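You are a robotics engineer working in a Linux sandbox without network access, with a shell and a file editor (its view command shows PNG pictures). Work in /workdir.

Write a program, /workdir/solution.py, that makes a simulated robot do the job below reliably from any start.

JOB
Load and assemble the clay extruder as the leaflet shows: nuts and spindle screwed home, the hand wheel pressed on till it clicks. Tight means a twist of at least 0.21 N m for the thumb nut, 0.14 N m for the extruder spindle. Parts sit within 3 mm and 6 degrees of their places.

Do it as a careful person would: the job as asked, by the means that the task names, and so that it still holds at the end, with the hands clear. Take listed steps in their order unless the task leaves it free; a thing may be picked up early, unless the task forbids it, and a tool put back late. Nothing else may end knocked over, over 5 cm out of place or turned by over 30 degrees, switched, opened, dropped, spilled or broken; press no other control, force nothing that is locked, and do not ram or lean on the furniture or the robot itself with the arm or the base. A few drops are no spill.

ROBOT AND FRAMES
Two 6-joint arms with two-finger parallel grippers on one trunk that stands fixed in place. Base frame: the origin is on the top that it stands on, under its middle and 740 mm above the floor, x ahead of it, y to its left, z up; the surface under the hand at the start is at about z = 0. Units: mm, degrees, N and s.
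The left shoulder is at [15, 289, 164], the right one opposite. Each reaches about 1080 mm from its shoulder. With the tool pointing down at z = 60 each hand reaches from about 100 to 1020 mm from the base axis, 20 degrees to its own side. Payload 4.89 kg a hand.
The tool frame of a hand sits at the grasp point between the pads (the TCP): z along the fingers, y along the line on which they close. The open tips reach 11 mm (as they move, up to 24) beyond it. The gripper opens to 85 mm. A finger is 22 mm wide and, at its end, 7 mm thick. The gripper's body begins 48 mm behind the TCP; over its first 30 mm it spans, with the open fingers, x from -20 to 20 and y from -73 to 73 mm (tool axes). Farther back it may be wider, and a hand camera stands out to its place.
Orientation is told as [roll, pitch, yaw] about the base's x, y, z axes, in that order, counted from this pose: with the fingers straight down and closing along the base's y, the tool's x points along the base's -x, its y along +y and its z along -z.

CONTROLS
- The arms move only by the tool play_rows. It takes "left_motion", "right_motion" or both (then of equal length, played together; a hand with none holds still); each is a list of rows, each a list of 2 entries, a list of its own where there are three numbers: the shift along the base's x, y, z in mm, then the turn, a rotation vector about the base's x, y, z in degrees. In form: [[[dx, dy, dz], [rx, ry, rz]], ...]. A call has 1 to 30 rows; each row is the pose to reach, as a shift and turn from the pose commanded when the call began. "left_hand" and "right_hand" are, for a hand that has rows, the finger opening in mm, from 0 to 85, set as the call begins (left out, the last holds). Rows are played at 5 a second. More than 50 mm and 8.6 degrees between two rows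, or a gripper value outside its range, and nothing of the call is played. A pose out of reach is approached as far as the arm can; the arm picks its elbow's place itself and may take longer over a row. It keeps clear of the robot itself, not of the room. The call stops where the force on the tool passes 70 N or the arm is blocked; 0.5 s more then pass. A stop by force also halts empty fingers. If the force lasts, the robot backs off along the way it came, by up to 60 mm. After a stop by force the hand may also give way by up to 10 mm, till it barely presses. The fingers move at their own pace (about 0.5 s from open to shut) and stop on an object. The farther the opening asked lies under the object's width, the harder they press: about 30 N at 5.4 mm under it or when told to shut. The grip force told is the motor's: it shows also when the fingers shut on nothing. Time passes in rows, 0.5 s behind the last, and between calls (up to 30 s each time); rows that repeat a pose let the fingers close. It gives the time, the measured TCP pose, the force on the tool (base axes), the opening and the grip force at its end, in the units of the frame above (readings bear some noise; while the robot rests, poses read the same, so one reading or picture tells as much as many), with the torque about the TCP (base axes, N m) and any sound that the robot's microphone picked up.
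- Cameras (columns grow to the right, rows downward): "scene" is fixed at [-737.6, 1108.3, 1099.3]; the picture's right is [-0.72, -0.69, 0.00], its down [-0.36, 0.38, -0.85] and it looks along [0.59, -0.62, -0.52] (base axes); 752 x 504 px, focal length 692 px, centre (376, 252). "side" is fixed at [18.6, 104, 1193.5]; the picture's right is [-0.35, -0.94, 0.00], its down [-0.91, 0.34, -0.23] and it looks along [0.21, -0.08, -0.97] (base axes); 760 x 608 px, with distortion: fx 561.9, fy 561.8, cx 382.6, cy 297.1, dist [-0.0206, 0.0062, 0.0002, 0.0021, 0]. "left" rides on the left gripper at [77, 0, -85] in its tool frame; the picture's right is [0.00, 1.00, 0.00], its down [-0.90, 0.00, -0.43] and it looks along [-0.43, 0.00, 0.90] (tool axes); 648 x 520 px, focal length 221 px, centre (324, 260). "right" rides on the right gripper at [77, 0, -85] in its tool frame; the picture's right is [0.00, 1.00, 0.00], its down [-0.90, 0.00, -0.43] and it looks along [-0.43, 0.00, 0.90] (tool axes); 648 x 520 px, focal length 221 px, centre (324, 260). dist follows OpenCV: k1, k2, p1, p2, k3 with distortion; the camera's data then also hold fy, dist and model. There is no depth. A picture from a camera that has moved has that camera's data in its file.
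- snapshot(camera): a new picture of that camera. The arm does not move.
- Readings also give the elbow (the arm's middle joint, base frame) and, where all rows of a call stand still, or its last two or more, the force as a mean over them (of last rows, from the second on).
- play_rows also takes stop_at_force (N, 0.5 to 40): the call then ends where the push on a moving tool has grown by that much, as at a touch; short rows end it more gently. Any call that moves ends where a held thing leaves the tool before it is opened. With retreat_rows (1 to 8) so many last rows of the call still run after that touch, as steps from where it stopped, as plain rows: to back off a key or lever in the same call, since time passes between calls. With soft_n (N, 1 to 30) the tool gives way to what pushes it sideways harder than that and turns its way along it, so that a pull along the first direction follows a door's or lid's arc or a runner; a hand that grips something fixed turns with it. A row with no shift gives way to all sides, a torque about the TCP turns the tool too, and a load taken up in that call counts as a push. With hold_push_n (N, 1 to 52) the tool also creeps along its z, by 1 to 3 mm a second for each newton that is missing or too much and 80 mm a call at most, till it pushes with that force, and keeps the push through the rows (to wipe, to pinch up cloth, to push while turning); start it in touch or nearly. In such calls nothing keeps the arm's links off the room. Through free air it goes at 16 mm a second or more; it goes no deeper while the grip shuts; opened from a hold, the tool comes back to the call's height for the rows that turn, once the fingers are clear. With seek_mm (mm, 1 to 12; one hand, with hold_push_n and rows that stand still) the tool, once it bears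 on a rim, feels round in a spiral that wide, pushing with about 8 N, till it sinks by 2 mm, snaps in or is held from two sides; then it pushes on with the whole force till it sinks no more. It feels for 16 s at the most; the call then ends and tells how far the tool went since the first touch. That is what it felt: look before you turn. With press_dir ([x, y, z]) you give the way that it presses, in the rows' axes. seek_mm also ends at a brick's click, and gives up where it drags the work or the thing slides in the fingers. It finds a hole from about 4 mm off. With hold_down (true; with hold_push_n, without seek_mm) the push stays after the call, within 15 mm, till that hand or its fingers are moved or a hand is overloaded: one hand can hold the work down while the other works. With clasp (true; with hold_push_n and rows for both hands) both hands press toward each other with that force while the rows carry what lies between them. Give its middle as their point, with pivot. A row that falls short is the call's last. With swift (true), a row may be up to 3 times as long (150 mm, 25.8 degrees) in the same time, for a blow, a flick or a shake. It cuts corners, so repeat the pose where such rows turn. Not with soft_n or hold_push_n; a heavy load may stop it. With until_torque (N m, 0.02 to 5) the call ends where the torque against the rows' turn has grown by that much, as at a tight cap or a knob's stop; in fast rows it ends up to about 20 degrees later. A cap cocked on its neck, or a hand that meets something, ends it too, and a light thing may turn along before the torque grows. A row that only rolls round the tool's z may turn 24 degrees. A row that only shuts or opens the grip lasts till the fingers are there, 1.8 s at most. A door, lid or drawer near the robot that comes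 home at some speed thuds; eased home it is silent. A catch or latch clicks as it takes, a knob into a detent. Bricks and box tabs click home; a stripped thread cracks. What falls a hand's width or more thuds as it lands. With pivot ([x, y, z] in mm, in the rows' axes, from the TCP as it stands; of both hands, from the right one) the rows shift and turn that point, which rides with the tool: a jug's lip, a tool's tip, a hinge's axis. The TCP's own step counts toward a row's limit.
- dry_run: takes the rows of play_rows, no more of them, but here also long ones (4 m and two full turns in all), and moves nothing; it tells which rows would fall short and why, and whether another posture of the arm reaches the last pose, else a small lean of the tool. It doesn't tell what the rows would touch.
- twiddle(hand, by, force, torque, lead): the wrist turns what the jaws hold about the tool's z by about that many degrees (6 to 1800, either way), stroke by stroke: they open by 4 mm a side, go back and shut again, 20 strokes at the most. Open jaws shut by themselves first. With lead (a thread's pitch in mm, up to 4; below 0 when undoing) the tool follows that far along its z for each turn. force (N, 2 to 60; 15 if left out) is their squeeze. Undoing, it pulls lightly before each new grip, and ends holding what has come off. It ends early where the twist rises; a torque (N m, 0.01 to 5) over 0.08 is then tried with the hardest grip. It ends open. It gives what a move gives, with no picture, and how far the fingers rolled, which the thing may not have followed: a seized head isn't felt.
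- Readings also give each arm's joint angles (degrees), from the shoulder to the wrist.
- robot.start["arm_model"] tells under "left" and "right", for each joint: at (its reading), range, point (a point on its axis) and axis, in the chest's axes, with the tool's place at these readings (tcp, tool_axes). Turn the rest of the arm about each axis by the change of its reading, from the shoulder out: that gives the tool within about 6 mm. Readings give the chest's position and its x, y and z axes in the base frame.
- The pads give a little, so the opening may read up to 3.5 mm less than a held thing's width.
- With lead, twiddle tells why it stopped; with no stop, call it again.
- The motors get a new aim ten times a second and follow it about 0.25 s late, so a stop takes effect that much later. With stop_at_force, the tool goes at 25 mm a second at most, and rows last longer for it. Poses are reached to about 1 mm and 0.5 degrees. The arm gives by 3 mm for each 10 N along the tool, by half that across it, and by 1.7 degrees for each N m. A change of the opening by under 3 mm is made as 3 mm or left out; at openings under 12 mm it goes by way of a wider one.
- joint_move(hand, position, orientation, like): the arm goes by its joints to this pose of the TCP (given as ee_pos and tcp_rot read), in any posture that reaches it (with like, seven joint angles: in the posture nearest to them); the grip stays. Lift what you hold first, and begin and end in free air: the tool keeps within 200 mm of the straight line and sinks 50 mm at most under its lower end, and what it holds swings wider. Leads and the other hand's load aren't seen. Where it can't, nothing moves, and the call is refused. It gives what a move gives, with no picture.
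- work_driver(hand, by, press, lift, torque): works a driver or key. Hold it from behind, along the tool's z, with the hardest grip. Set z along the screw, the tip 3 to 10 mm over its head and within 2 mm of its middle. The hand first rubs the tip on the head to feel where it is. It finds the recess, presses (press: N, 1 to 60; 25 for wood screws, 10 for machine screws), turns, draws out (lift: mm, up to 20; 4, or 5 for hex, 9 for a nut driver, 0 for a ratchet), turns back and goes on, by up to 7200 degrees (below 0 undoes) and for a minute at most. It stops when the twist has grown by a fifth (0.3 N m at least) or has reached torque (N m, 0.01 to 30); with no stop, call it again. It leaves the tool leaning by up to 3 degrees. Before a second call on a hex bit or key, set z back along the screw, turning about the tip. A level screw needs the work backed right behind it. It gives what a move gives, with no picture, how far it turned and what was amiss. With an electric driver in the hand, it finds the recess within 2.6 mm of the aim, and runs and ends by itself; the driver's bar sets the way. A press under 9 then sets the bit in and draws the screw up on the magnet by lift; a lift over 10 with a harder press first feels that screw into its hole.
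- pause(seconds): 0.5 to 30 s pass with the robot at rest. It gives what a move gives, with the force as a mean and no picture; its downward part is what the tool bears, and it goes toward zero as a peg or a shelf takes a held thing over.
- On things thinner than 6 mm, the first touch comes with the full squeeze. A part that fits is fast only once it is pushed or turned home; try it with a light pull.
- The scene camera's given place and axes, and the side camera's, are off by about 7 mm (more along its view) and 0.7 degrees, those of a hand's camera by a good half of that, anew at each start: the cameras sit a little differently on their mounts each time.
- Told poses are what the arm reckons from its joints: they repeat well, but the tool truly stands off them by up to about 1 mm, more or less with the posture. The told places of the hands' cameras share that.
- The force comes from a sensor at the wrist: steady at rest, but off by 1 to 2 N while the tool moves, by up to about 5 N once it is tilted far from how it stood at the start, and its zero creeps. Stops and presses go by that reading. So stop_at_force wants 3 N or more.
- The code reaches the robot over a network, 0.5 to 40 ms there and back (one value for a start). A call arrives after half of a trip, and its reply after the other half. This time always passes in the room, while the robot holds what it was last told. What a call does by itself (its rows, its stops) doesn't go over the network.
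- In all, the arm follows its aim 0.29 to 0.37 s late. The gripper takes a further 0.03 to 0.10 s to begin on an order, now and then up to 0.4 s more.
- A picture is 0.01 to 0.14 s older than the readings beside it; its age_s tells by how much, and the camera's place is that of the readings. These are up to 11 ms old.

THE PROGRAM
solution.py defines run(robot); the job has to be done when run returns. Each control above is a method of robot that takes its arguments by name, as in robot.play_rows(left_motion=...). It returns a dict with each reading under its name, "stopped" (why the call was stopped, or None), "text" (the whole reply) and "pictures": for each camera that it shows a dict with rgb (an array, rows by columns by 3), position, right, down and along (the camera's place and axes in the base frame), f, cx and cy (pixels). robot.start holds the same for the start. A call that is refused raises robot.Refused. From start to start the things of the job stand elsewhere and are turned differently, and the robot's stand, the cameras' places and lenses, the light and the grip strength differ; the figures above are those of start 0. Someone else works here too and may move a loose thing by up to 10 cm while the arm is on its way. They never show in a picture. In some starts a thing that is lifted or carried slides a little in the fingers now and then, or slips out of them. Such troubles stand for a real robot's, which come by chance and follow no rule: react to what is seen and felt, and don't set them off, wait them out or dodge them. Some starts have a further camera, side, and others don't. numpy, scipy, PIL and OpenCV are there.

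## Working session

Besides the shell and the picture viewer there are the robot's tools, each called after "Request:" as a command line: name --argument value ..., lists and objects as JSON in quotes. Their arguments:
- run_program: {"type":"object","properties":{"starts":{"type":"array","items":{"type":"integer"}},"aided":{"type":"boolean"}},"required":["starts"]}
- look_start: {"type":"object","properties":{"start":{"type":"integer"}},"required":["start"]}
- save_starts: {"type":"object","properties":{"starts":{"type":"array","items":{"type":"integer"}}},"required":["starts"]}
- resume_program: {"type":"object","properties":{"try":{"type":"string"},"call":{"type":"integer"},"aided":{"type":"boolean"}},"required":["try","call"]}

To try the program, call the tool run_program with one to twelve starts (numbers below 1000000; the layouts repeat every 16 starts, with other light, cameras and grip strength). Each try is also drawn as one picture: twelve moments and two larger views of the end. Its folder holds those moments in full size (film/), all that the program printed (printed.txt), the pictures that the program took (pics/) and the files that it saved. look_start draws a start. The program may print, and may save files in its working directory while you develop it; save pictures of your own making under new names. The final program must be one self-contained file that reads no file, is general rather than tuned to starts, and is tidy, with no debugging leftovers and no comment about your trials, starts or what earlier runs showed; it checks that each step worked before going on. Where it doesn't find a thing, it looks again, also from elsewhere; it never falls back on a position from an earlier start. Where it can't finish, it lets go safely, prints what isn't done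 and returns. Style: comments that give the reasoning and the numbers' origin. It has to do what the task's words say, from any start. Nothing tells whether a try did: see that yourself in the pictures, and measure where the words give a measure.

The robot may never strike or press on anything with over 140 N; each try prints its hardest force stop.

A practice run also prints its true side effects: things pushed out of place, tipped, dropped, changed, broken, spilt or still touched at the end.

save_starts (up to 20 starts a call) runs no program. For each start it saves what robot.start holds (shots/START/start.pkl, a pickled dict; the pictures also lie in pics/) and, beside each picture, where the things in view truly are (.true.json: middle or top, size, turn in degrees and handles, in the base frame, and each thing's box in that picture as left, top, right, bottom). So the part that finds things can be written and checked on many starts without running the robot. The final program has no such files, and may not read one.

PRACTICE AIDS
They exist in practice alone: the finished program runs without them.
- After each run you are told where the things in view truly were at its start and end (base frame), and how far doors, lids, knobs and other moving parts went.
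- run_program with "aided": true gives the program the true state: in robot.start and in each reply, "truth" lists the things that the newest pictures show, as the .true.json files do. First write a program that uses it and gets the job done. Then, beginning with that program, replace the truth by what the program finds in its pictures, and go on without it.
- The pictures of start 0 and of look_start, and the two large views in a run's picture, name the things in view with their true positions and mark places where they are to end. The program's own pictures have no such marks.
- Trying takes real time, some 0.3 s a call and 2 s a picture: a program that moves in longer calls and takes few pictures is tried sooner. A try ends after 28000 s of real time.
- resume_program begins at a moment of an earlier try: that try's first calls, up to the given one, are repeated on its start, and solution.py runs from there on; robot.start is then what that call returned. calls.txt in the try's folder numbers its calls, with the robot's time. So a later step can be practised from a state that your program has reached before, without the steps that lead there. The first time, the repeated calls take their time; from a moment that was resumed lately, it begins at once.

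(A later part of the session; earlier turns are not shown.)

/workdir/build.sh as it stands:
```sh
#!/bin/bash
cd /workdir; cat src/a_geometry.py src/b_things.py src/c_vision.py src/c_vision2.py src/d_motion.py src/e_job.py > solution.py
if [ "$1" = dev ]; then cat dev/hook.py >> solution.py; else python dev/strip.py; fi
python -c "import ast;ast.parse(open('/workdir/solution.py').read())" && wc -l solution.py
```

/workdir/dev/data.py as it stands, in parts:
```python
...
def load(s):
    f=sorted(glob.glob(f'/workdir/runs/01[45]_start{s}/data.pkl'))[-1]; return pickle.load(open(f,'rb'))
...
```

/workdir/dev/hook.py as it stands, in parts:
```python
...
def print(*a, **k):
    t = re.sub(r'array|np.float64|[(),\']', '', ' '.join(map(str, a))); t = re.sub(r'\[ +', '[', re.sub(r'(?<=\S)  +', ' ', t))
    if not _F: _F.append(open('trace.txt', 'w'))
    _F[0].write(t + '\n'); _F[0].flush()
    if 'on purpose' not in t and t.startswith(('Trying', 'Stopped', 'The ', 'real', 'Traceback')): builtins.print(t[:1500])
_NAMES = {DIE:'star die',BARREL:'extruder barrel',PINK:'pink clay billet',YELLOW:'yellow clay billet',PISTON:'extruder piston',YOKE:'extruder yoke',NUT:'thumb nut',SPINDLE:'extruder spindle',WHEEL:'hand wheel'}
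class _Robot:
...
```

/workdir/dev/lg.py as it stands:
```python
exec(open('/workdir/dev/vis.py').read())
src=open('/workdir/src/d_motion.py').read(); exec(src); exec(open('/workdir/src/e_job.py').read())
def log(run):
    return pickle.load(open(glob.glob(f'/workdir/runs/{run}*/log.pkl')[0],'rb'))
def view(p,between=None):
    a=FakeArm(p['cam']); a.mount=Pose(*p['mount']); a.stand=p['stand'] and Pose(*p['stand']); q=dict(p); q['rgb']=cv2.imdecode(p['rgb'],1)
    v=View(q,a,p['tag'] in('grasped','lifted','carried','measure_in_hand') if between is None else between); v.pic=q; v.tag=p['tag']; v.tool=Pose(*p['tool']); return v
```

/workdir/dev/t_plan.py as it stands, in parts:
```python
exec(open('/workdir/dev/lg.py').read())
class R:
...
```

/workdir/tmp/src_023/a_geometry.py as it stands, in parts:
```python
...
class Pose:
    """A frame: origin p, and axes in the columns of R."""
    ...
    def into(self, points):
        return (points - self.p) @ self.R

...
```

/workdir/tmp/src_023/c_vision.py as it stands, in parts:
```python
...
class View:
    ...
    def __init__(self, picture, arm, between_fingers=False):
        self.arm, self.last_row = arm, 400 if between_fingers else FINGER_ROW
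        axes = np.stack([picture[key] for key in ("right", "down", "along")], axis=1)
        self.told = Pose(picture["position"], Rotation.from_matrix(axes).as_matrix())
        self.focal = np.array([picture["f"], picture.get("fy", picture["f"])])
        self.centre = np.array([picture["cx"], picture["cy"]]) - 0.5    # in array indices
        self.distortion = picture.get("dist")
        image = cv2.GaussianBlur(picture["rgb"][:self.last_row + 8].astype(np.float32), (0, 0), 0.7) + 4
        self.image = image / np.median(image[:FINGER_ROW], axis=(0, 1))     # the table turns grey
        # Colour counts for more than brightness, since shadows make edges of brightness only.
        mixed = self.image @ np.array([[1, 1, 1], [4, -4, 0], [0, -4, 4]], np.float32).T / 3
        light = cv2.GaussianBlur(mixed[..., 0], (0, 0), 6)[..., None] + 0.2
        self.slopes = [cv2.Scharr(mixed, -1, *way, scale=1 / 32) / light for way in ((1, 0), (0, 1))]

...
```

```bash
cd /workdir && for d in runs/025*; do echo $d; grep -E "spindl|Trying" $d/trace.txt | cut -c1-150 | grep -v twiddled; done
```

```text
runs/025_start1007
Trying again: no hand can take the spindle where it is.
 592 r spindl trouble
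 601 r spindl inspected None [62.2 -73.9 13. ] 90
 672 r spindl examined [79.7 -74. 0. ] -> [62.7 -76.1 16.5] 95 true [62.2 -73.9 13. ] 90
 681 r spindl located 0.44 [1. 0.7 0. ]
Trying again: the fingers didnt get the spindle.
 689 r spindl trouble
 689 r spindl inspected None [62.2 -73.9 13. ] 90
 759 r spindl examined [144.2 -102.9 0. ] -> [135.1 -90.4 11.7] 81 true [135.2 -88.9 11. ] 80
 766 r spindl located 0.35 [-1. -0.5 0. ]
 772 r spindl grasped [412.8 -142.3 30.5] lean 35 op 25.5 25.4 err [0.7 -0.1 1.4] tilt 80 81
 774 r spindl lifted lean 35 op 25.5 25.4 err [1.1 0.5 1.7] tilt 80 81
 783 r spindl carried lean 46 op 25.5 25.1 err [0.4 1.4 1. ] tilt 1 0
 785 r spindl felt [0.5 -0.4 0.8] F [1.3 3.6 0.1] True
 800 r spindl inspected [0.2 -0.8 10.1 0.2 -0.3 -0. ] [-0.8 0.1 185. ] 0
 820 r spindl inspected [0.1 -1. 0.2 -0.9 -0.5 -0. ] [-0.8 0.1 175. ] 0
runs/025_start111
 669 r spindl located 0.47 [1.8 -0.1 0. ]
 675 r spindl grasped [346.9 -107.8 30.9] lean 20 op 25.5 31.2 err [-3.1 0.6 -0.7] tilt 90 80
 677 r spindl lifted lean 20 op 25.5 30.9 err [-3.6 0.4 -0.1] tilt 90 80
 685 r spindl carried lean 20 op 25.5 31.0 err [-3.9 0.3 -0.2] tilt 90 80
 696 r spindl located 0.42 [5.8 0.7 0. ]
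 702 r spindl located 0.4 [-0.3 0.2 0. ]
 708 r spindl grasped [480.9 -179.3 30.1] lean 35 op 25.5 30.5 err [0.8 0.4 1. ] tilt 80 80
 710 r spindl lifted lean 35 op 25.5 30.8 err [0.5 0.4 0.7] tilt 80 80
 719 r spindl carried lean 45 op 25.5 30.5 err [-0.1 0.2 1. ] tilt 1 0
 721 r spindl felt [0.1 -0.7 0.8] F [5.7 6.2 -0.8] True
 736 r spindl inspected [-0.1 -0.2 9.6 0.6 -0.4 0. ] [0.9 -0.1 185. ] 0
 756 r spindl inspected [-0.3 -0.3 0.3 -0.1 -0.1 0. ] [0.9 -0.1 175. ] 0
runs/025_start127
Trying again: the star die slipped out of the fingers.
 694 r spindl located 0.43 [0.4 -0.7 0. ]
 700 r spindl grasped [347.7 -107.4 31.3] lean 20 op 25.6 19.1 err [-4.2 0.3 -0.3] tilt 90 80
 702 r spindl lifted lean 20 op 25.6 18.8 err [-4.2 -0.2 -0. ] tilt 90 80
 710 r spindl carried lean 20 op 25.6 18.8 err [-4.3 -0. 0.2] tilt 90 80
 721 r spindl located 0.34 [7.1 1.2 0. ]
 731 r spindl located 0.37 [-0.6 -0.4 0. ]
 737 r spindl grasped [486.8 -179.9 30.5] lean 1 op 25.3 18.2 err [-0.2 -0.9 0.3] tilt 80 80
 739 r spindl lifted lean 1 op 25.3 18.8 err [-0.2 -0.7 0.8] tilt 80 80
 746 r spindl carried lean 0 op 25.3 18.7 err [-0.2 -0.9 -0. ] tilt 80 80
 757 r spindl located 0.49 [0.1 -0.2 0. ]
 763 r spindl grasped [475.1 -180.1 30.6] lean 35 op 25.6 19.0 err [0.3 -0.3 0.6] tilt 80 80
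 765 r spindl lifted lean 35 op 25.6 18.3 err [0.3 -0.2 0.7] tilt 80 80
 774 r spindl carried lean 45 op 25.6 18.3 err [-1.5 0.3 3.1] tilt 3 0
 776 r spindl felt [0.1 0.4 2.5] F [0.2 2.5 2.7] True
 781 r spindl sought [-2.1 -3. -0.5] F [10.2 6.8 5.7] [[-2.5 -3.6 -2.7]]
 796 r spindl inspected [0.1 -0.8 10. 0.4 -0.6 0. ] [0.7 -1.6 185. ] 0
 816 r spindl inspected [-0.2 -1.1 -0.7 -0.5 -0. 0. ] [0.7 -1.6 175. ] 0
runs/025_start63
 602 r spindl located 0.26 [-0.4 8.8 0. ]
Trying again: no hand can take the spindle where it is.
 602 r spindl trouble
 602 r spindl inspected None [61.6 -75.2 13. ] 90
 673 r spindl examined [79.7 -72.5 0. ] -> [62.6 -75. 12.9] 89 true [61.6 -75.2 13. ] 90
 682 r spindl located 0.42 [0.7 0.2 0. ]
 688 r spindl grasped [346.2 -108.3 30.3] lean 20 op 25.6 28.5 err [-1.6 0.5 0.4] tilt 90 89
 690 r spindl lifted lean 20 op 25.6 28.0 err [-1.2 1.3 1. ] tilt 90 90
 698 r spindl carried lean 10 op 25.6 27.7 err [-0.9 0.4 0.2] tilt 81 80
 709 r spindl located 0.42 [-0.3 0.4 0. ]
 715 r spindl grasped [475.3 -179.5 29.4] lean 35 op 25.6 24.4 err [1.5 0.7 1.5] tilt 80 80
 717 r spindl lifted lean 35 op 25.6 25.0 err [1.7 -0.3 2.3] tilt 80 80
 726 r spindl carried lean 45 op 25.6 25.2 err [2.5 0.2 8. ] tilt 6 0
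 728 r spindl felt [0.4 0. 8.9] F [0.9 0.8 2.2] True
 733 r spindl sought [4.9 -3.3 5.8] F [1.6 3.6 9.0] [[4.2 -2.7 -2.8]]
 738 r spindl sought [10. -6.3 4.1] F [1.5 3.7 7.5] [[4.6 -2.2 -1.7]]
 748 r spindl carried lean 34 op 25.6 24.4 err [1.7 0.2 3.2] tilt 84 80
Trying again: the spindle doesnt find its way in.
 752 r spindl trouble
 752 r spindl inspected None [203.6 -160.2 25. ] 84
 822 r spindl examined [212.9 -148.5 0. ] -> [204.3 -162.5 12. ] 82 true [203.6 -162.2 11. ] 80
 829 r spindl located 0.41 [-0.5 -0.2 0. ]
 835 r spindl grasped [480.8 -179.6 30. ] lean 35 op 25.6 25.1 err [-0.8 0.3 0.6] tilt 80 82
 837 r spindl lifted lean 35 op 25.6 24.6 err [-1. -0.3 0.7] tilt 80 82
 846 r spindl carried lean 47 op 25.6 24.1 err [-1.3 0.6 0.5] tilt 2 0
 848 r spindl felt [0.2 -0.1 0.6] F [1.2 0.6 2.3] True
 853 r spindl sought [-1.2 -1.1 -4.3] F [15.9 -15.1 10.2] [[-2.3 -0.8 -4.9]]
 868 r spindl inspected [-0.4 -0.7 9.4 -0.8 -0.3 0. ] [-1.4 -1.2 185. ] 0
 888 r spindl inspected [-0.4 -0.8 -0.3 -0.3 -0.4 -0. ] [-1.4 -1.2 175. ] 0
runs/025_start79
 604 r spindl located 0.46 [2.5 0.5 0. ]
 610 r spindl grasped [349.4 -106.7 31. ] lean 20 op 25.7 21.1 err [-5.8 -1.4 0.3] tilt 90 80
 612 r spindl lifted lean 20 op 25.7 20.9 err [-5.7 -0.8 0.3] tilt 90 80
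 617 r spindl carried lean 20 op 25.7 21.0 err [-3.8 -0.2 0.6] tilt 90 80
 628 r spindl located 0.48 [8.2 -1.6 0. ]
 634 r spindl located 0.49 [-0.5 0.2 0. ]
 640 r spindl grasped [482.2 -202. 29.7] lean 35 op 25.7 18.1 err [-0.2 0.3 0.3] tilt 80 80
 642 r spindl lifted lean 35 op 25.7 19.1 err [-0.4 0.1 0. ] tilt 80 80
 651 r spindl carried lean 45 op 25.7 18.3 err [1.3 0.5 0.1] tilt 1 0
 653 r spindl felt [0.7 -0.9 0.8] F [-0.6 -1.2 2.8] True
 668 r spindl inspected [-0. -0. 10.4 0.1 0.2 -0. ] [-0.5 -0.1 185. ] 0
 686 r spindl inspected [0. -0. 0.4 -0.7 0. 0. ] [-0.5 -0.1 175. ] 0
runs/025_start95
Trying again: the left hand was stopped on its way: stopped in row 3 left hand: the held thing left the tool; the commanded pose is now the measured o
 695 r spindl located 0.47 [-0.5 2.6 0. ]
 701 r spindl grasped [347.9 -107.2 31.2] lean 20 op 25.6 17.2 err [-4.4 -0.4 -0.2] tilt 90 80
 703 r spindl lifted lean 20 op 25.6 16.7 err [-5. -0.6 0.5] tilt 90 80
 711 r spindl carried lean 20 op 25.6 17.0 err [-4.5 -0.1 0.7] tilt 90 80
 722 r spindl located 0.36 [8.7 0.2 0. ]
 728 r spindl located 0.41 [-0.1 -0.6 0. ]
 734 r spindl grasped [483.6 -180.1 29.4] lean 35 op 25.6 16.5 err [-0. -0.5 0.4] tilt 80 80
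 736 r spindl lifted lean 35 op 25.6 17.1 err [-0.5 -0.3 0.9] tilt 80 80
 745 r spindl carried lean 45 op 25.6 18.1 err [-0.1 -0.5 0.7] tilt 0 0
 747 r spindl felt [-0.4 -0.6 0.1] F [0.9 0.4 0.5] True
 762 r spindl inspected [0.2 -0.6 9.7 -0.1 -0.2 -0. ] [-0.2 -0.7 185. ] 0
 782 r spindl inspected [0.3 -0.7 0.8 -0.1 0.5 0. ] [-0.2 -0.7 175. ] 0
```

```bash
cd /workdir && cat > dev/t_flip.py <<'EOF'
exec(open('/workdir/dev/lg.py').read())
import os, collections
best={}
for r in sorted(glob.glob('/workdir/runs/0*/log.pkl')):
    try: L=pickle.load(open(r,'rb'))
    except Exception: continue
    seen=collections.defaultdict(set)
    for i,p in enumerate(L):
        for t in p.get('truth') or []:
            if t['name'] in('star die','extruder piston','extruder barrel','pink clay billet','yellow clay billet') and 'tilt' in t:
                seen[t['name']].add(int(round(t['tilt']/45)*45))
                if t['centre'][2]<45 and (t['tilt']>170 or t['tilt']<5) and 'box' in t:
                    b=t['box']; a=(b[2]-b[0])*(b[3]-b[1]); k=(t['name'],t['tilt']>170)
                    if b[3]<275 and b[0]>5 and b[2]<640 and b[1]>5 and a>best.get(k,(0,))[0]: best[k]=(a,r,i,b,p['rgb'])
    f={k:sorted(v) for k,v in seen.items() if 180 in v}
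    if f: print(r.split('/')[-2],f)
tiles=[]
for k in sorted(best):
    a,r,i,b,rgb=best[k]; im=cv2.imdecode(rgb,1) if rgb.ndim<3 else rgb; cx,cy=(b[0]+b[2])//2,(b[1]+b[3])//2; h=int(max(b[2]-b[0],b[3]-b[1])*0.7)
    c=im[max(0,int(cy-h)):int(cy+h),max(0,int(cx-h)):int(cx+h)]; c=cv2.resize(c,(240,240),interpolation=cv2.INTER_CUBIC)[...,::-1].copy()
    cv2.putText(c,f'{k[0][:16]} {"FLIP" if k[1] else "up"}',(2,14),0,0.5,(0,0,255),1); tiles.append(c); print(k,r,i)
while len(tiles)%4: tiles.append(0*tiles[0])
cv2.imwrite('/workdir/tmp/flip.png',np.vstack([np.hstack(tiles[i:i+4]) for i in range(0,len(tiles),4)]))
EOF
python dev/t_flip.py 2>&1 | tail -50
```

```text
021_start42 {'pink clay billet': [0, 180]}
021_start45 {'yellow clay billet': [0, 90, 180]}
021_start48 {'pink clay billet': [0, 90, 180]}
022_start53 {'extruder barrel': [0, 180]}
022_start54 {'star die': [0, 180]}
022_start56 {'pink clay billet': [0, 90, 180]}
022_start57 {'yellow clay billet': [0, 180], 'extruder piston': [0, 180]}
022_start61 {'extruder barrel': [0, 90, 180]}
025_start95 {'star die': [0, 180]}
Traceback (most recent call last):
  File "/workdir/dev/t_flip.py", line 23, in <module>
    cv2.imwrite('/workdir/tmp/flip.png',np.vstack([np.hstack(tiles[i:i+4]) for i in range(0,len(tiles),4)]))
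                                        ~~~~~~~~~^^^^^^^^^^^^^^^^^^^^^^^^^^^^^^^^^^^^^^^^^^^^^^^^^^^^^^^^^^
ValueError: need at least one array to concatenate
```

```bash
cd /workdir && python - <<'EOF'
import pickle
L=pickle.load(open('runs/025_start95/log.pkl','rb'))
for p in L:
    for t in p['truth'] or []:
        if t['name']=='star die' and t['tilt']>170: print(p['n'],p['tag'],t); break
    if p['n']>290: break
EOF
```

```text
240 survey {'name': 'star die', 'centre': [340.0, 43.0, 6.0], 'size': [35.0, 35.0, 12.0], 'yaw': 98.0, 'tilt': 180, 'foot_top_z': [0.0, 12.0]}
244 survey {'name': 'star die', 'centre': [340.0, 43.0, 6.0], 'size': [35.0, 35.0, 12.0], 'yaw': 98.0, 'tilt': 180, 'foot_top_z': [0.0, 12.0]}
248 survey {'name': 'star die', 'centre': [340.0, 43.0, 6.0], 'size': [35.0, 35.0, 12.0], 'yaw': 98.0, 'tilt': 180, 'foot_top_z': [0.0, 12.0]}
252 survey {'name': 'star die', 'centre': [340.0, 43.0, 6.0], 'size': [35.0, 35.0, 12.0], 'yaw': 98.0, 'tilt': 180, 'foot_top_z': [0.0, 12.0]}
256 survey {'name': 'star die', 'centre': [340.0, 43.0, 6.0], 'size': [35.0, 35.0, 12.0], 'yaw': 98.0, 'tilt': 180, 'foot_top_z': [0.0, 12.0]}
260 survey {'name': 'star die', 'centre': [340.0, 43.0, 6.0], 'size': [35.0, 35.0, 12.0], 'yaw': 98.0, 'tilt': 180, 'foot_top_z': [0.0, 12.0]}
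268 survey {'name': 'star die', 'centre': [340.0, 43.0, 6.0], 'size': [35.0, 35.0, 12.0], 'yaw': 98.0, 'tilt': 180, 'foot_top_z': [0.0, 12.0]}
272 survey {'name': 'star die', 'centre': [340.0, 43.0, 6.0], 'size': [35.0, 35.0, 12.0], 'yaw': 98.0, 'tilt': 180, 'foot_top_z': [0.0, 12.0]}
276 survey {'name': 'star die', 'centre': [340.0, 43.0, 6.0], 'size': [35.0, 35.0, 12.0], 'yaw': 98.0, 'tilt': 180, 'foot_top_z': [0.0, 12.0]}
280 survey {'name': 'star die', 'centre': [340.0, 43.0, 6.0], 'size': [35.0, 35.0, 12.0], 'yaw': 98.0, 'tilt': 180, 'foot_top_z': [0.0, 12.0]}
284 survey {'name': 'star die', 'centre': [340.0, 43.0, 6.0], 'size': [35.0, 35.0, 12.0], 'yaw': 98.0, 'tilt': 180, 'foot_top_z': [0.0, 12.0]}
288 survey {'name': 'star die', 'centre': [340.0, 43.0, 6.0], 'size': [35.0, 35.0, 12.0], 'yaw': 98.0, 'tilt': 180, 'foot_top_z': [0.0, 12.0]}
292 examine {'name': 'star die', 'centre': [340.0, 43.0, 6.0], 'size': [35.0, 35.0, 12.0], 'yaw': 98.0, 'tilt': 180, 'foot_top_z': [0.0, 12.0]}
```

```bash
cd /workdir && cat > dev/t_flip.py <<'EOF'
exec(open('/workdir/dev/lg.py').read())
import collections
rows=[]
for run,name in [('025_start95','star die'),('022_start54','star die'),('022_start57','extruder piston'),('022_start53','extruder barrel')]:
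    L=log(run); c=collections.defaultdict(list)
    for i,p in enumerate(L):
        for t in p.get('truth') or []:
            if t['name']==name and t['centre'][2]<45 and (t['tilt']>170 or t['tilt']<5) and p['tag'] not in('grasped','lifted','carried'):
                cam=Pose(p['position'],np.stack([p[k] for k in('right','down','along')],1))@Pose(*p['mount']); l=cam.into(np.array(t['centre']))
                u,v=l[:2]/l[2]*p['f']+(p['cx'],p['cy'])
                if l[2]>0 and 40<u<600 and 30<v<270: c[t['tilt']>170].append((l[2],i,u,v,max(t['size'])*0.75*p['f']/l[2]))
    tiles=[]
    for flip in (False,True):
        for d,i,u,v,h in (sorted(c[flip])*3)[:3 if flip else 2]:
            im=cv2.imdecode(L[i]['rgb'],1); n=int(2*h); x=cv2.resize(cv2.getRectSubPix(im,(n,n),(float(u),float(v))),(220,220),interpolation=cv2.INTER_CUBIC)[...,::-1].copy()
            cv2.putText(x,('FLIP' if flip else 'up')+f' {d:.0f}',(2,14),0,0.5,(0,0,255),1); tiles.append(x)
    rows.append(np.hstack((tiles+[0*tiles[0]]*5)[:5]))
cv2.imwrite('/workdir/tmp/flip.png',np.vstack(rows))
EOF
python dev/t_flip.py 2>&1 | tail
```

```text
(no output)
```

View /workdir/tmp/flip.png

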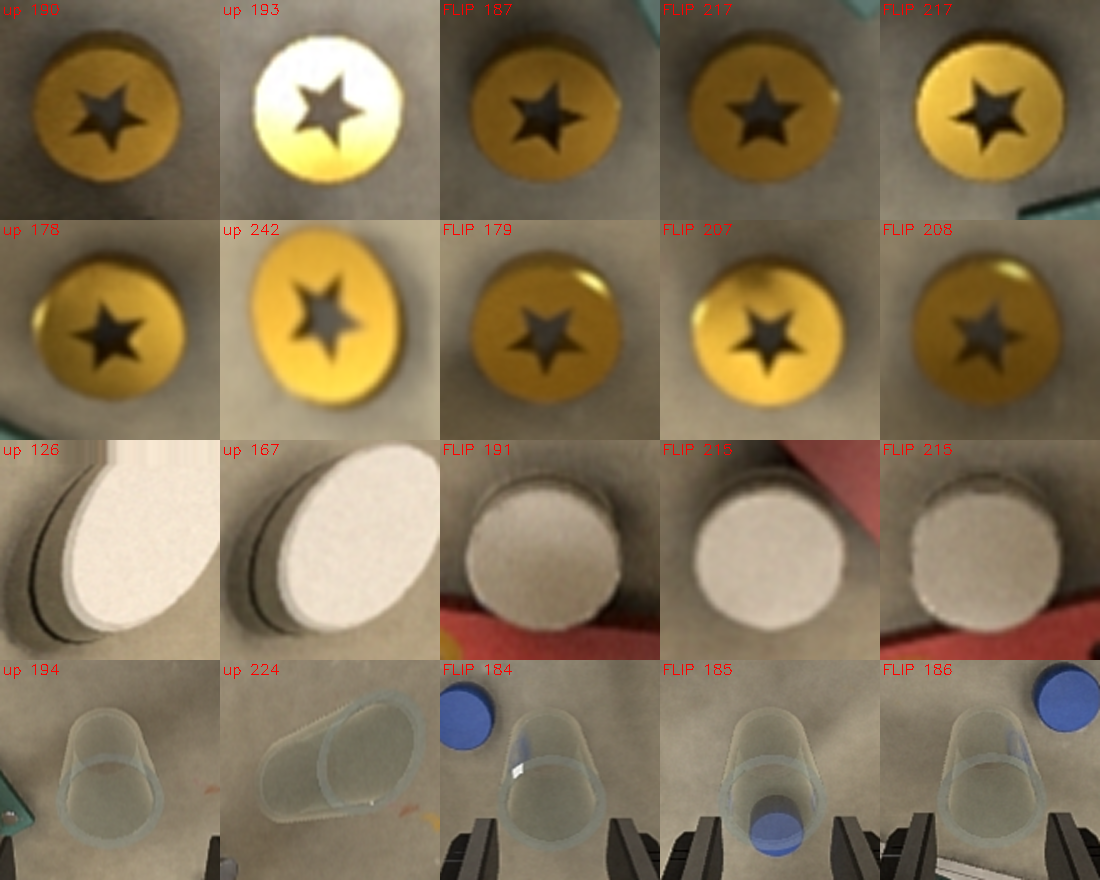

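```bash
cd /workdir && ./build.sh && cmp solution.py tmp/solution_024.py && echo same
```

```text
1412 solution.py
same
```

Request:
run_program --starts '[1012,1013,1014,1015,20016,20017,20018,20019,20020,20021,20022,20023]' --aided false

```text
start 1012: the program ran to its end; ended at 1330 s after 698 calls; force stops 0; side effects: none; picture: runs/026_start1012/film.png
truly, at the start (base frame, mm): star die middle [320.0, 134.0, 6.0], turned 170.0 degrees; extruder barrel middle [191.0, -7.0, 37.0], turned 114.0 degrees; pink clay billet middle [141.0, 293.0, 11.0], turned -123.0 degrees; yellow clay billet middle [421.0, -45.0, 11.0], turned -122.0 degrees; extruder piston middle [482.0, -163.0, 10.0], turned 79.0 degrees; extruder yoke middle [367.0, -250.0, 5.0], turned 145.0 degrees; thumb nut middle [440.0, -108.0, 8.0], turned -136.0 degrees; thumb nut middle [243.0, -104.0, 8.0], turned -49.0 degrees; extruder spindle middle [175.0, -185.0, 11.0], turned -179.0 degrees; hand wheel middle [214.0, -484.0, 10.0], turned -1.0 degrees; leaflet middle [582.0, 166.0, 133.0], turned -83.0 degrees; blue clay billet middle [335.0, 240.0, 11.0], turned -90.0 degrees
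truly, at the end (base frame, mm): star die middle [315.0, -85.0, 69.0], turned 137.0 degrees; extruder barrel middle [315.0, -86.0, 103.0], turned 114.0 degrees; pink clay billet middle [315.0, -85.0, 86.0], turned -148.0 degrees; yellow clay billet middle [315.0, -86.0, 108.0], turned -120.0 degrees; extruder piston middle [315.0, -85.0, 129.0], turned 119.0 degrees; extruder yoke middle [314.0, -85.0, 145.0], turned -90.0 degrees; thumb nut middle [315.0, -35.0, 158.0], turned -75.0 degrees; thumb nut middle [315.0, -135.0, 158.0], turned 24.0 degrees; extruder spindle middle [314.0, -85.0, 175.0], turned -156.0 degrees; hand wheel middle [314.0, -85.0, 209.0], turned 89.0 degrees; spindle rest middle [295.0, -420.0, 12.0], turned -90.0 degrees; blue clay billet middle [335.0, 240.0, 11.0], turned -90.0 degrees; leaflet middle [582.0, 166.0, 133.0], turned -83.0 degrees; clay flower middle [265.0, 732.0, 29.0], turned -90.0 degrees
Trying again: the fingers didn't get the piston.
The extruder is loaded and assembled.

start 1013: the program ran to its end; ended at 1570 s after 1041 calls; force stops 0; side effects: none; picture: runs/026_start1013/film.png
truly, at the start (base frame, mm): star die middle [94.0, -61.0, 6.0], turned 50.0 degrees; extruder barrel middle [289.0, 207.0, 37.0], turned -134.0 degrees; pink clay billet middle [368.0, -2.0, 11.0], turned 40.0 degrees; yellow clay billet middle [149.0, 218.0, 11.0], turned 93.0 degrees; extruder piston middle [130.0, 53.0, 10.0], turned -71.0 degrees; extruder yoke middle [461.0, -206.0, 5.0], turned 178.0 degrees; thumb nut middle [234.0, -101.0, 8.0], turned -159.0 degrees; thumb nut middle [439.0, 64.0, 8.0], turned 9.0 degrees; extruder spindle middle [303.0, -126.0, 11.0], turned -127.0 degrees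; hand wheel middle [143.0, -167.0, 10.0], turned -142.0 degrees; spindle rest middle [245.0, -270.0, 12.0], turned -90.0 degrees
truly, at the end (base frame, mm): star die middle [266.0, 65.0, 69.0], turned 163.0 degrees; extruder barrel middle [266.0, 65.0, 103.0], turned -163.0 degrees; pink clay billet middle [266.0, 66.0, 86.0], turned 72.0 degrees; yellow clay billet middle [267.0, 66.0, 108.0], turned 85.0 degrees; extruder piston middle [265.0, 65.0, 129.0], turned -102.0 degrees; extruder yoke middle [265.0, 65.0, 145.0], turned -90.0 degrees; thumb nut middle [265.0, 15.0, 158.0], turned 154.0 degrees; thumb nut middle [265.0, 115.0, 158.0], turned -10.0 degrees; extruder spindle middle [265.0, 65.0, 175.0], turned -72.0 degrees; hand wheel middle [265.0, 65.0, 209.0], turned -139.0 degrees; leaflet middle [510.0, 418.0, 133.0], turned -92.0 degrees; blue clay billet middle [285.0, 390.0, 11.0], turned -90.0 degrees; spindle rest middle [245.0, -270.0, 12.0], turned -90.0 degrees; ribbon die middle [185.0, 285.0, 6.0], turned -90.0 degrees
Trying again: the thumb nut slipped out of the fingers.
Trying again: the spindle slipped out of the fingers.
The extruder is loaded and assembled.

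start 1014: the program ran to its end; ended at 1343 s after 639 calls; force stops 0; side effects: none; picture: runs/026_start1014/film.png
truly, at the start (base frame, mm): star die middle [398.0, 174.0, 6.0], turned -119.0 degrees; extruder barrel middle [307.0, 300.0, 37.0], turned 75.0 degrees; pink clay billet middle [106.0, 111.0, 11.0], turned -105.0 degrees; yellow clay billet middle [389.0, 268.0, 11.0], turned 170.0 degrees; extruder piston middle [242.0, 221.0, 10.0], turned -45.0 degrees; extruder yoke middle [352.0, -136.0, 5.0], turned 156.0 degrees; thumb nut middle [226.0, 146.0, 8.0], turned -19.0 degrees; thumb nut middle [161.0, 45.0, 8.0], turned 142.0 degrees; extruder spindle middle [211.0, -150.0, 11.0], turned -162.0 degrees; hand wheel middle [484.0, -38.0, 10.0], turned -175.0 degrees; leaflet middle [596.0, 356.0, 133.0], turned -97.0 degrees; blue clay billet middle [335.0, 440.0, 11.0], turned -90.0 degrees; ribbon die middle [235.0, 335.0, 6.0], turned -90.0 degrees
truly, at the end (base frame, mm): star die middle [315.0, 115.0, 69.0], turned 18.0 degrees; extruder barrel middle [316.0, 115.0, 103.0], turned 11.0 degrees; pink clay billet middle [315.0, 115.0, 86.0], turned -91.0 degrees; yellow clay billet middle [316.0, 117.0, 108.0], turned 124.0 degrees; extruder piston middle [315.0, 115.0, 129.0], turned 14.0 degrees; extruder yoke middle [314.0, 114.0, 145.0], turned -90.0 degrees; thumb nut middle [315.0, 65.0, 158.0], turned -95.0 degrees; thumb nut middle [315.0, 165.0, 158.0], turned 143.0 degrees; extruder spindle middle [314.0, 114.0, 175.0], turned -119.0 degrees; hand wheel middle [314.0, 114.0, 209.0], turned -149.0 degrees; leaflet middle [596.0, 356.0, 133.0], turned -97.0 degrees; blue clay billet middle [335.0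, 440.0, 11.0], turned -90.0 degrees; ribbon die middle [235.0, 335.0, 6.0], turned -90.0 degrees; spindle rest middle [295.0, -220.0, 12.0], turned -90.0 degrees
Trying again: the piston slipped out of the fingers.
The extruder is loaded and assembled.

start 1015: the program ran to its end; ended at 1215 s after 721 calls; force stops 0; side effects: none; picture: runs/026_start1015/film.png
truly, at the start (base frame, mm): star die middle [129.0, 34.0, 6.0], turned -66.0 degrees; extruder barrel middle [349.0, 209.0, 37.0], turned -77.0 degrees; pink clay billet middle [166.0, 200.0, 11.0], turned -73.0 degrees; yellow clay billet middle [382.0, -140.0, 11.0], turned -164.0 degrees; extruder piston middle [559.0, -206.0, 10.0], turned -46.0 degrees; extruder yoke middle [493.0, -56.0, 5.0], turned -13.0 degrees; thumb nut middle [207.0, 84.0, 8.0], turned 55.0 degrees; thumb nut middle [209.0, -3.0, 8.0], turned -146.0 degrees; extruder spindle middle [188.0, -234.0, 11.0], turned -117.0 degrees; hand wheel middle [208.0, -80.0, 10.0], turned 8.0 degrees; leaflet middle [593.0, 276.0, 133.0], turned -86.0 degrees; blue clay billet middle [335.0, 340.0, 11.0], turned -90.0 degrees; spindle rest middle [295.0, -320.0, 12.0], turned -90.0 degrees
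truly, at the end (base frame, mm): star die middle [315.0, 15.0, 69.0], turned 1.0 degrees; extruder barrel middle [315.0, 14.0, 103.0], turned -121.0 degrees; pink clay billet middle [316.0, 14.0, 86.0], turned -88.0 degrees; yellow clay billet middle [314.0, 15.0, 108.0], turned -144.0 degrees; extruder piston middle [314.0, 14.0, 129.0], turned -13.0 degrees; extruder yoke middle [316.0, 16.0, 145.0], turned 90.0 degrees; thumb nut middle [315.0, 65.0, 158.0], turned 37.0 degrees; thumb nut middle [315.0, -35.0, 158.0], turned 179.0 degrees; extruder spindle middle [316.0, 16.0, 175.0], turned -139.0 degrees; hand wheel middle [316.0, 16.0, 209.0], turned 15.0 degrees; blue clay billet middle [335.0, 340.0, 11.0], turned -90.0 degrees; leaflet middle [593.0, 276.0, 133.0], turned -86.0 degrees; spindle rest middle [295.0, -320.0, 12.0], turned -90.0 degrees; ribbon die middle [235.0, 235.0, 6.0], turned -90.0 degrees
The extruder is loaded and assembled.

start 20016: the program ran to its end; ended at 1238 s after 675 calls; force stops 0; side effects: none; picture: runs/026_start20016/film.png
truly, at the start (base frame, mm): star die middle [95.0, 28.0, 6.0], turned 18.0 degrees; extruder barrel middle [429.0, 5.0, 37.0], turned -76.0 degrees; pink clay billet middle [293.0, 327.0, 11.0], turned -26.0 degrees; yellow clay billet middle [316.0, 74.0, 11.0], turned 41.0 degrees; extruder piston middle [339.0, -209.0, 10.0], turned 179.0 degrees; extruder yoke middle [496.0, -122.0, 5.0], turned 176.0 degrees; thumb nut middle [235.0, -247.0, 8.0], turned -174.0 degrees; thumb nut middle [403.0, -519.0, 8.0], turned 71.0 degrees; extruder spindle middle [154.0, -136.0, 11.0], turned 167.0 degrees; hand wheel middle [401.0, -296.0, 10.0], turned 28.0 degrees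; leaflet middle [603.0, 189.0, 133.0], turned -97.0 degrees; blue clay billet middle [335.0, 240.0, 11.0], turned -90.0 degrees
truly, at the end (base frame, mm): star die middle [315.0, -85.0, 69.0], turned -108.0 degrees; extruder barrel middle [315.0, -85.0, 103.0], turned -106.0 degrees; pink clay billet middle [316.0, -86.0, 86.0], turned -110.0 degrees; yellow clay billet middle [314.0, -85.0, 108.0], turned 31.0 degrees; extruder piston middle [315.0, -86.0, 129.0], turned 170.0 degrees; extruder yoke middle [315.0, -84.0, 145.0], turned -90.0 degrees; thumb nut middle [315.0, -135.0, 158.0], turned 122.0 degrees; extruder spindle middle [315.0, -84.0, 175.0], turned -151.0 degrees; hand wheel middle [315.0, -84.0, 209.0], turned 63.0 degrees; spindle rest middle [295.0, -420.0, 12.0], turned -90.0 degrees; blue clay billet middle [335.0, 240.0, 11.0], turned -90.0 degrees; leaflet middle [603.0, 189.0, 133.0], turned -97.0 degrees
The extruder is loaded and assembled.

start 20017: the program ran to its end; ended at 1309 s after 678 calls; force stops 0; side effects: none; picture: runs/026_start20017/film.png
truly, at the start (base frame, mm): star die middle [135.0, 109.0, 6.0], turned 43.0 degrees; extruder barrel middle [370.0, -101.0, 37.0], turned 169.0 degrees; pink clay billet middle [185.0, 275.0, 11.0], turned 106.0 degrees; yellow clay billet middle [286.0, -171.0, 11.0], turned -37.0 degrees; extruder piston middle [275.0, -290.0, 10.0], turned -117.0 degrees; extruder yoke middle [454.0, -181.0, 5.0], turned -67.0 degrees; thumb nut middle [86.0, -50.0, 8.0], turned 162.0 degrees; thumb nut middle [154.0, 1.0, 8.0], turned -163.0 degrees; extruder spindle middle [-3.0, -233.0, 11.0], turned -157.0 degrees; hand wheel middle [188.0, -457.0, 10.0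], turned 94.0 degrees; leaflet middle [470.0, 302.0, 133.0], turned -106.0 degrees
truly, at the end (base frame, mm): star die middle [265.0, -35.0, 69.0], turned -34.0 degrees; extruder barrel middle [264.0, -34.0, 103.0], turned -161.0 degrees; pink clay billet middle [264.0, -35.0, 86.0], turned -43.0 degrees; yellow clay billet middle [266.0, -34.0, 108.0], turned -32.0 degrees; extruder piston middle [264.0, -34.0, 128.0], turned -101.0 degrees; extruder yoke middle [265.0, -36.0, 145.0], turned 90.0 degrees; thumb nut middle [265.0, 15.0, 158.0], turned -169.0 degrees; thumb nut middle [265.0, -85.0, 158.0], turned -14.0 degrees; hand wheel middle [265.0, -36.0, 209.0], turned 179.0 degrees; leaflet middle [470.0, 302.0, 133.0], turned -106.0 degrees; spindle rest middle [245.0, -370.0, 12.0], turned -90.0 degrees; blue clay billet middle [285.0, 290.0, 11.0], turned -90.0 degrees
The extruder is loaded and assembled.

start 20018: the program ran to its end; ended at 1172 s after 618 calls; force stops 0; side effects: none; picture: runs/026_start20018/film.png
truly, at the start (base frame, mm): star die middle [109.0, -1.0, 6.0], turned -77.0 degrees; extruder barrel middle [142.0, 205.0, 37.0], turned 4.0 degrees; pink clay billet middle [241.0, 166.0, 11.0], turned -44.0 degrees; yellow clay billet middle [430.0, 23.0, 11.0], turned -30.0 degrees; extruder piston middle [203.0, 71.0, 10.0], turned -42.0 degrees; extruder yoke middle [344.0, -229.0, 5.0], turned 170.0 degrees; thumb nut middle [222.0, -2.0, 8.0], turned -99.0 degrees; thumb nut middle [256.0, -122.0, 8.0], turned 146.0 degrees; extruder spindle middle [483.0, -265.0, 11.0], turned -94.0 degrees; hand wheel middle [486.0, -79.0, 10.0], turned -90.0 degrees; leaflet middle [573.0, 331.0, 133.0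], turned -81.0 degrees; blue clay billet middle [335.0, 340.0, 11.0], turned -90.0 degrees
truly, at the end (base frame, mm): star die middle [315.0, 15.0, 69.0], turned 14.0 degrees; extruder barrel middle [315.0, 15.0, 103.0], turned -26.0 degrees; pink clay billet middle [316.0, 16.0, 86.0], turned -55.0 degrees; yellow clay billet middle [316.0, 15.0, 108.0], turned -36.0 degrees; extruder piston middle [316.0, 15.0, 129.0], turned -42.0 degrees; extruder yoke middle [315.0, 15.0, 145.0], turned -91.0 degrees; thumb nut middle [315.0, -35.0, 158.0], turned -119.0 degrees; thumb nut middle [315.0, 65.0, 158.0], turned 157.0 degrees; extruder spindle middle [315.0, 15.0, 175.0], turned -118.0 degrees; hand wheel middle [315.0, 15.0, 209.0], turned -76.0 degrees; leaflet middle [573.0, 331.0, 133.0], turned -81.0 degrees; blue clay billet middle [335.0, 340.0, 11.0], turned -90.0 degrees; spindle rest middle [295.0, -320.0, 12.0], turned -90.0 degrees; ribbon die middle [235.0, 235.0, 6.0], turned -90.0 degrees
The extruder is loaded and assembled.

start 20019: the program ran to its end; ended at 1439 s after 884 calls; force stops 0; side effects: none; picture: runs/026_start20019/film.png
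truly, at the start (base frame, mm): star die middle [305.0, 232.0, 6.0], turned 70.0 degrees; extruder barrel middle [31.0, 144.0, 37.0], turned 110.0 degrees; pink clay billet middle [196.0, 208.0, 11.0], turned 90.0 degrees; yellow clay billet middle [326.0, 70.0, 11.0], turned -114.0 degrees; extruder piston middle [95.0, 13.0, 10.0], turned 117.0 degrees; extruder yoke middle [379.0, -112.0, 5.0], turned -145.0 degrees; thumb nut middle [353.0, -414.0, 8.0], turned 16.0 degrees; thumb nut middle [195.0, -111.0, 8.0], turned 73.0 degrees; extruder spindle middle [106.0, -196.0, 11.0], turned -157.0 degrees; hand wheel middle [263.0, -256.0, 10.0], turned -93.0 degrees; leaflet middle [498.0, 286.0, 133.0], turned -96.0 degrees
truly, at the end (base frame, mm): star die middle [215.0, 15.0, 69.0], turned 0.0 degrees; extruder barrel middle [214.0, 15.0, 103.0], turned 109.0 degrees; pink clay billet middle [213.0, 14.0, 86.0], turned 68.0 degrees; yellow clay billet middle [215.0, 14.0, 108.0], turned -116.0 degrees; extruder piston middle [215.0, 15.0, 129.0], turned 30.0 degrees; extruder yoke middle [214.0, 15.0, 145.0], turned -90.0 degrees; thumb nut middle [215.0, 65.0, 158.0], turned 89.0 degrees; thumb nut middle [215.0, -35.0, 158.0], turned 165.0 degrees; extruder spindle middle [214.0, 15.0, 175.0], turned -101.0 degrees; hand wheel middle [214.0, 15.0, 209.0], turned -60.0 degrees; leaflet middle [498.0, 286.0, 133.0], turned -96.0 degrees; blue clay billet middle [235.0, 340.0, 11.0], turned -90.0 degrees; spindle rest middle [195.0, -320.0, 12.0], turned -90.0 degrees
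Trying again: the right hand was stopped on its way: stopped in row 3 (right hand): the held thing left the tool; the commanded pose is now the measured one.
The extruder is loaded and assembled.

start 20020: the program ran to its end; ended at 1175 s after 615 calls; force stops 0; side effects: none; picture: runs/026_start20020/film.png
truly, at the start (base frame, mm): star die middle [320.0, 134.0, 6.0], turned 170.0 degrees; extruder barrel middle [191.0, -7.0, 37.0], turned 114.0 degrees; pink clay billet middle [141.0, 293.0, 11.0], turned -123.0 degrees; yellow clay billet middle [421.0, -45.0, 11.0], turned -122.0 degrees; extruder piston middle [482.0, -163.0, 10.0], turned 79.0 degrees; extruder yoke middle [367.0, -250.0, 5.0], turned 145.0 degrees; thumb nut middle [440.0, -108.0, 8.0], turned -136.0 degrees; thumb nut middle [243.0, -104.0, 8.0], turned -49.0 degrees; extruder spindle middle [175.0, -185.0, 11.0], turned -179.0 degrees; hand wheel middle [214.0, -484.0, 10.0], turned -1.0 degrees; leaflet middle [582.0, 166.0, 133.0], turned -83.0 degrees; blue clay billet middle [335.0, 240.0, 11.0], turned -90.0 degrees
truly, at the end (base frame, mm): star die middle [315.0, -86.0, 69.0], turned 140.0 degrees; extruder barrel middle [315.0, -85.0, 103.0], turned 114.0 degrees; pink clay billet middle [315.0, -85.0, 86.0], turned -150.0 degrees; yellow clay billet middle [315.0, -85.0, 108.0], turned -128.0 degrees; extruder piston middle [315.0, -84.0, 129.0], turned 107.0 degrees; extruder yoke middle [314.0, -86.0, 145.0], turned -90.0 degrees; thumb nut middle [315.0, -35.0, 158.0], turned -173.0 degrees; thumb nut middle [315.0, -135.0, 158.0], turned -57.0 degrees; extruder spindle middle [314.0, -86.0, 175.0], turned -151.0 degrees; hand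 wheel middle [314.0, -86.0, 209.0], turned 89.0 degrees; spindle rest middle [295.0, -420.0, 12.0], turned -90.0 degrees; blue clay billet middle [335.0, 240.0, 11.0], turned -90.0 degrees; leaflet middle [582.0, 166.0, 133.0], turned -83.0 degrees; clay flower middle [265.0, 732.0, 29.0], turned -90.0 degrees
The extruder is loaded and assembled.

start 20021: the program ran to its end; ended at 1682 s after 1402 calls; force stops 0; side effects: none; picture: runs/026_start20021/film.png
truly, at the start (base frame, mm): star die middle [94.0, -61.0, 6.0], turned 50.0 degrees; extruder barrel middle [289.0, 207.0, 37.0], turned -134.0 degrees; pink clay billet middle [368.0, -2.0, 11.0], turned 40.0 degrees; yellow clay billet middle [149.0, 218.0, 11.0], turned 93.0 degrees; extruder piston middle [130.0, 53.0, 10.0], turned -71.0 degrees; extruder yoke middle [461.0, -206.0, 5.0], turned 178.0 degrees; thumb nut middle [234.0, -101.0, 8.0], turned -159.0 degrees; thumb nut middle [439.0, 64.0, 8.0], turned 9.0 degrees; extruder spindle middle [303.0, -126.0, 11.0], turned -127.0 degrees; hand wheel middle [143.0, -167.0, 10.0], turned -142.0 degrees; spindle rest middle [245.0, -270.0, 12.0], turned -90.0 degrees; leaflet middle [510.0, 418.0, 133.0], turned -92.0 degrees
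truly, at the end (base frame, mm): star die middle [265.0, 64.0, 69.0], turned 113.0 degrees; extruder barrel middle [265.0, 64.0, 103.0], turned -162.0 degrees; pink clay billet middle [266.0, 66.0, 86.0], turned 72.0 degrees; yellow clay billet middle [265.0, 64.0, 108.0], turned 87.0 degrees; extruder piston middle [47.0, -54.0, 10.0], turned 22.0 degrees; extruder yoke middle [461.0, -206.0, 5.0], turned 178.0 degrees; thumb nut middle [234.0, -101.0, 8.0], turned -159.0 degrees; thumb nut middle [439.0, 64.0, 8.0], turned 9.0 degrees; extruder spindle middle [303.0, -126.0, 11.0], turned -127.0 degrees; hand wheel middle [143.0, -167.0, 10.0], turned -142.0 degrees; leaflet middle [510.0, 418.0, 133.0], turned -92.0 degrees; blue clay billet middle [285.0, 390.0, 11.0], turned -90.0 degrees; spindle rest middle [245.0, -270.0, 12.0], turned -90.0 degrees; ribbon die middle [185.0, 285.0, 6.0], turned -90.0 degrees
Trying again: the right hand was stopped on its way: stopped in row 2 (right hand): the held thing left the tool; the commanded pose is now the measured one.
Trying again: the left hand was stopped on its way: stopped in row 8 (left hand): the held thing left the tool; the commanded pose is now the measured one.
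Trying again: the fingers didn't get the piston.
Trying again: the fingers didn't get the piston.
Trying again: the fingers didn't get the piston.
Trying again: the fingers didn't get the piston.
Trying again: the fingers didn't get the piston.
Trying again: the fingers didn't get the piston.
Stopped: the piston is not to be seen. Not done: piston, yoke, thumb nut, thumb nut, spindle, hand wheel.

start 20022: the program ran to its end; ended at 1117 s after 549 calls; force stops 0; side effects: none; picture: runs/026_start20022/film.png
truly, at the start (base frame, mm): star die middle [398.0, 174.0, 6.0], turned -119.0 degrees; extruder barrel middle [307.0, 300.0, 37.0], turned 75.0 degrees; pink clay billet middle [106.0, 111.0, 11.0], turned -105.0 degrees; yellow clay billet middle [389.0, 268.0, 11.0], turned 170.0 degrees; extruder piston middle [242.0, 221.0, 10.0], turned -45.0 degrees; extruder yoke middle [352.0, -136.0, 5.0], turned 156.0 degrees; thumb nut middle [226.0, 146.0, 8.0], turned -19.0 degrees; thumb nut middle [161.0, 45.0, 8.0], turned 142.0 degrees; extruder spindle middle [211.0, -150.0, 11.0], turned -162.0 degrees; hand wheel middle [484.0, -38.0, 10.0], turned -175.0 degrees; leaflet middle [596.0, 356.0, 133.0], turned -97.0 degrees; blue clay billet middle [335.0, 440.0, 11.0], turned -90.0 degrees; ribbon die middle [235.0, 335.0, 6.0], turned -90.0 degrees
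truly, at the end (base frame, mm): star die middle [315.0, 115.0, 69.0], turned -26.0 degrees; extruder barrel middle [315.0, 115.0, 103.0], turned 12.0 degrees; pink clay billet middle [315.0, 115.0, 86.0], turned -91.0 degrees; yellow clay billet middle [314.0, 116.0, 108.0], turned 125.0 degrees; extruder piston middle [315.0, 114.0, 129.0], turned -78.0 degrees; extruder yoke middle [315.0, 115.0, 145.0], turned -90.0 degrees; thumb nut middle [315.0, 65.0, 158.0], turned -94.0 degrees; thumb nut middle [315.0, 165.0, 158.0], turned 140.0 degrees; extruder spindle middle [315.0, 115.0, 175.0], turned -118.0 degrees; hand wheel middle [315.0, 115.0, 209.0], turned -151.0 degrees; leaflet middle [596.0, 356.0, 133.0], turned -97.0 degrees; blue clay billet middle [335.0, 440.0, 11.0], turned -90.0 degrees; ribbon die middle [235.0, 335.0, 6.0], turned -90.0 degrees; spindle rest middle [295.0, -220.0, 12.0], turned -90.0 degrees
The extruder is loaded and assembled.

start 20023: the program ran to its end; ended at 1203 s after 720 calls; force stops 0; side effects: none; picture: runs/026_start20023/film.png
truly, at the start (base frame, mm): star die middle [129.0, 34.0, 6.0], turned -66.0 degrees; extruder barrel middle [349.0, 209.0, 37.0], turned -77.0 degrees; pink clay billet middle [166.0, 200.0, 11.0], turned -73.0 degrees; yellow clay billet middle [382.0, -140.0, 11.0], turned -164.0 degrees; extruder piston middle [559.0, -206.0, 10.0], turned -46.0 degrees; extruder yoke middle [493.0, -56.0, 5.0], turned -13.0 degrees; thumb nut middle [207.0, 84.0, 8.0], turned 55.0 degrees; thumb nut middle [209.0, -3.0, 8.0], turned -146.0 degrees; extruder spindle middle [188.0, -234.0, 11.0], turned -117.0 degrees; hand wheel middle [208.0, -80.0, 10.0], turned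 8.0 degrees; leaflet middle [593.0, 276.0, 133.0], turned -86.0 degrees; spindle rest middle [295.0, -320.0, 12.0], turned -90.0 degrees
truly, at the end (base frame, mm): star die middle [315.0, 15.0, 69.0], turned 3.0 degrees; extruder barrel middle [315.0, 16.0, 103.0], turned -121.0 degrees; pink clay billet middle [315.0, 14.0, 86.0], turned -90.0 degrees; yellow clay billet middle [314.0, 15.0, 108.0], turned -145.0 degrees; extruder piston middle [315.0, 15.0, 129.0], turned -13.0 degrees; extruder yoke middle [315.0, 15.0, 145.0], turned 90.0 degrees; thumb nut middle [315.0, 65.0, 158.0], turned 57.0 degrees; thumb nut middle [315.0, -35.0, 158.0], turned -134.0 degrees; extruder spindle middle [315.0, 15.0, 175.0], turned -151.0 degrees; hand wheel middle [315.0, 15.0, 209.0], turned 16.0 degrees; blue clay billet middle [335.0, 340.0, 11.0], turned -90.0 degrees; leaflet middle [593.0, 276.0, 133.0], turned -86.0 degrees; spindle rest middle [295.0, -320.0, 12.0], turned -90.0 degrees; ribbon die middle [235.0, 235.0, 6.0], turned -90.0 degrees
The extruder is loaded and assembled.
```

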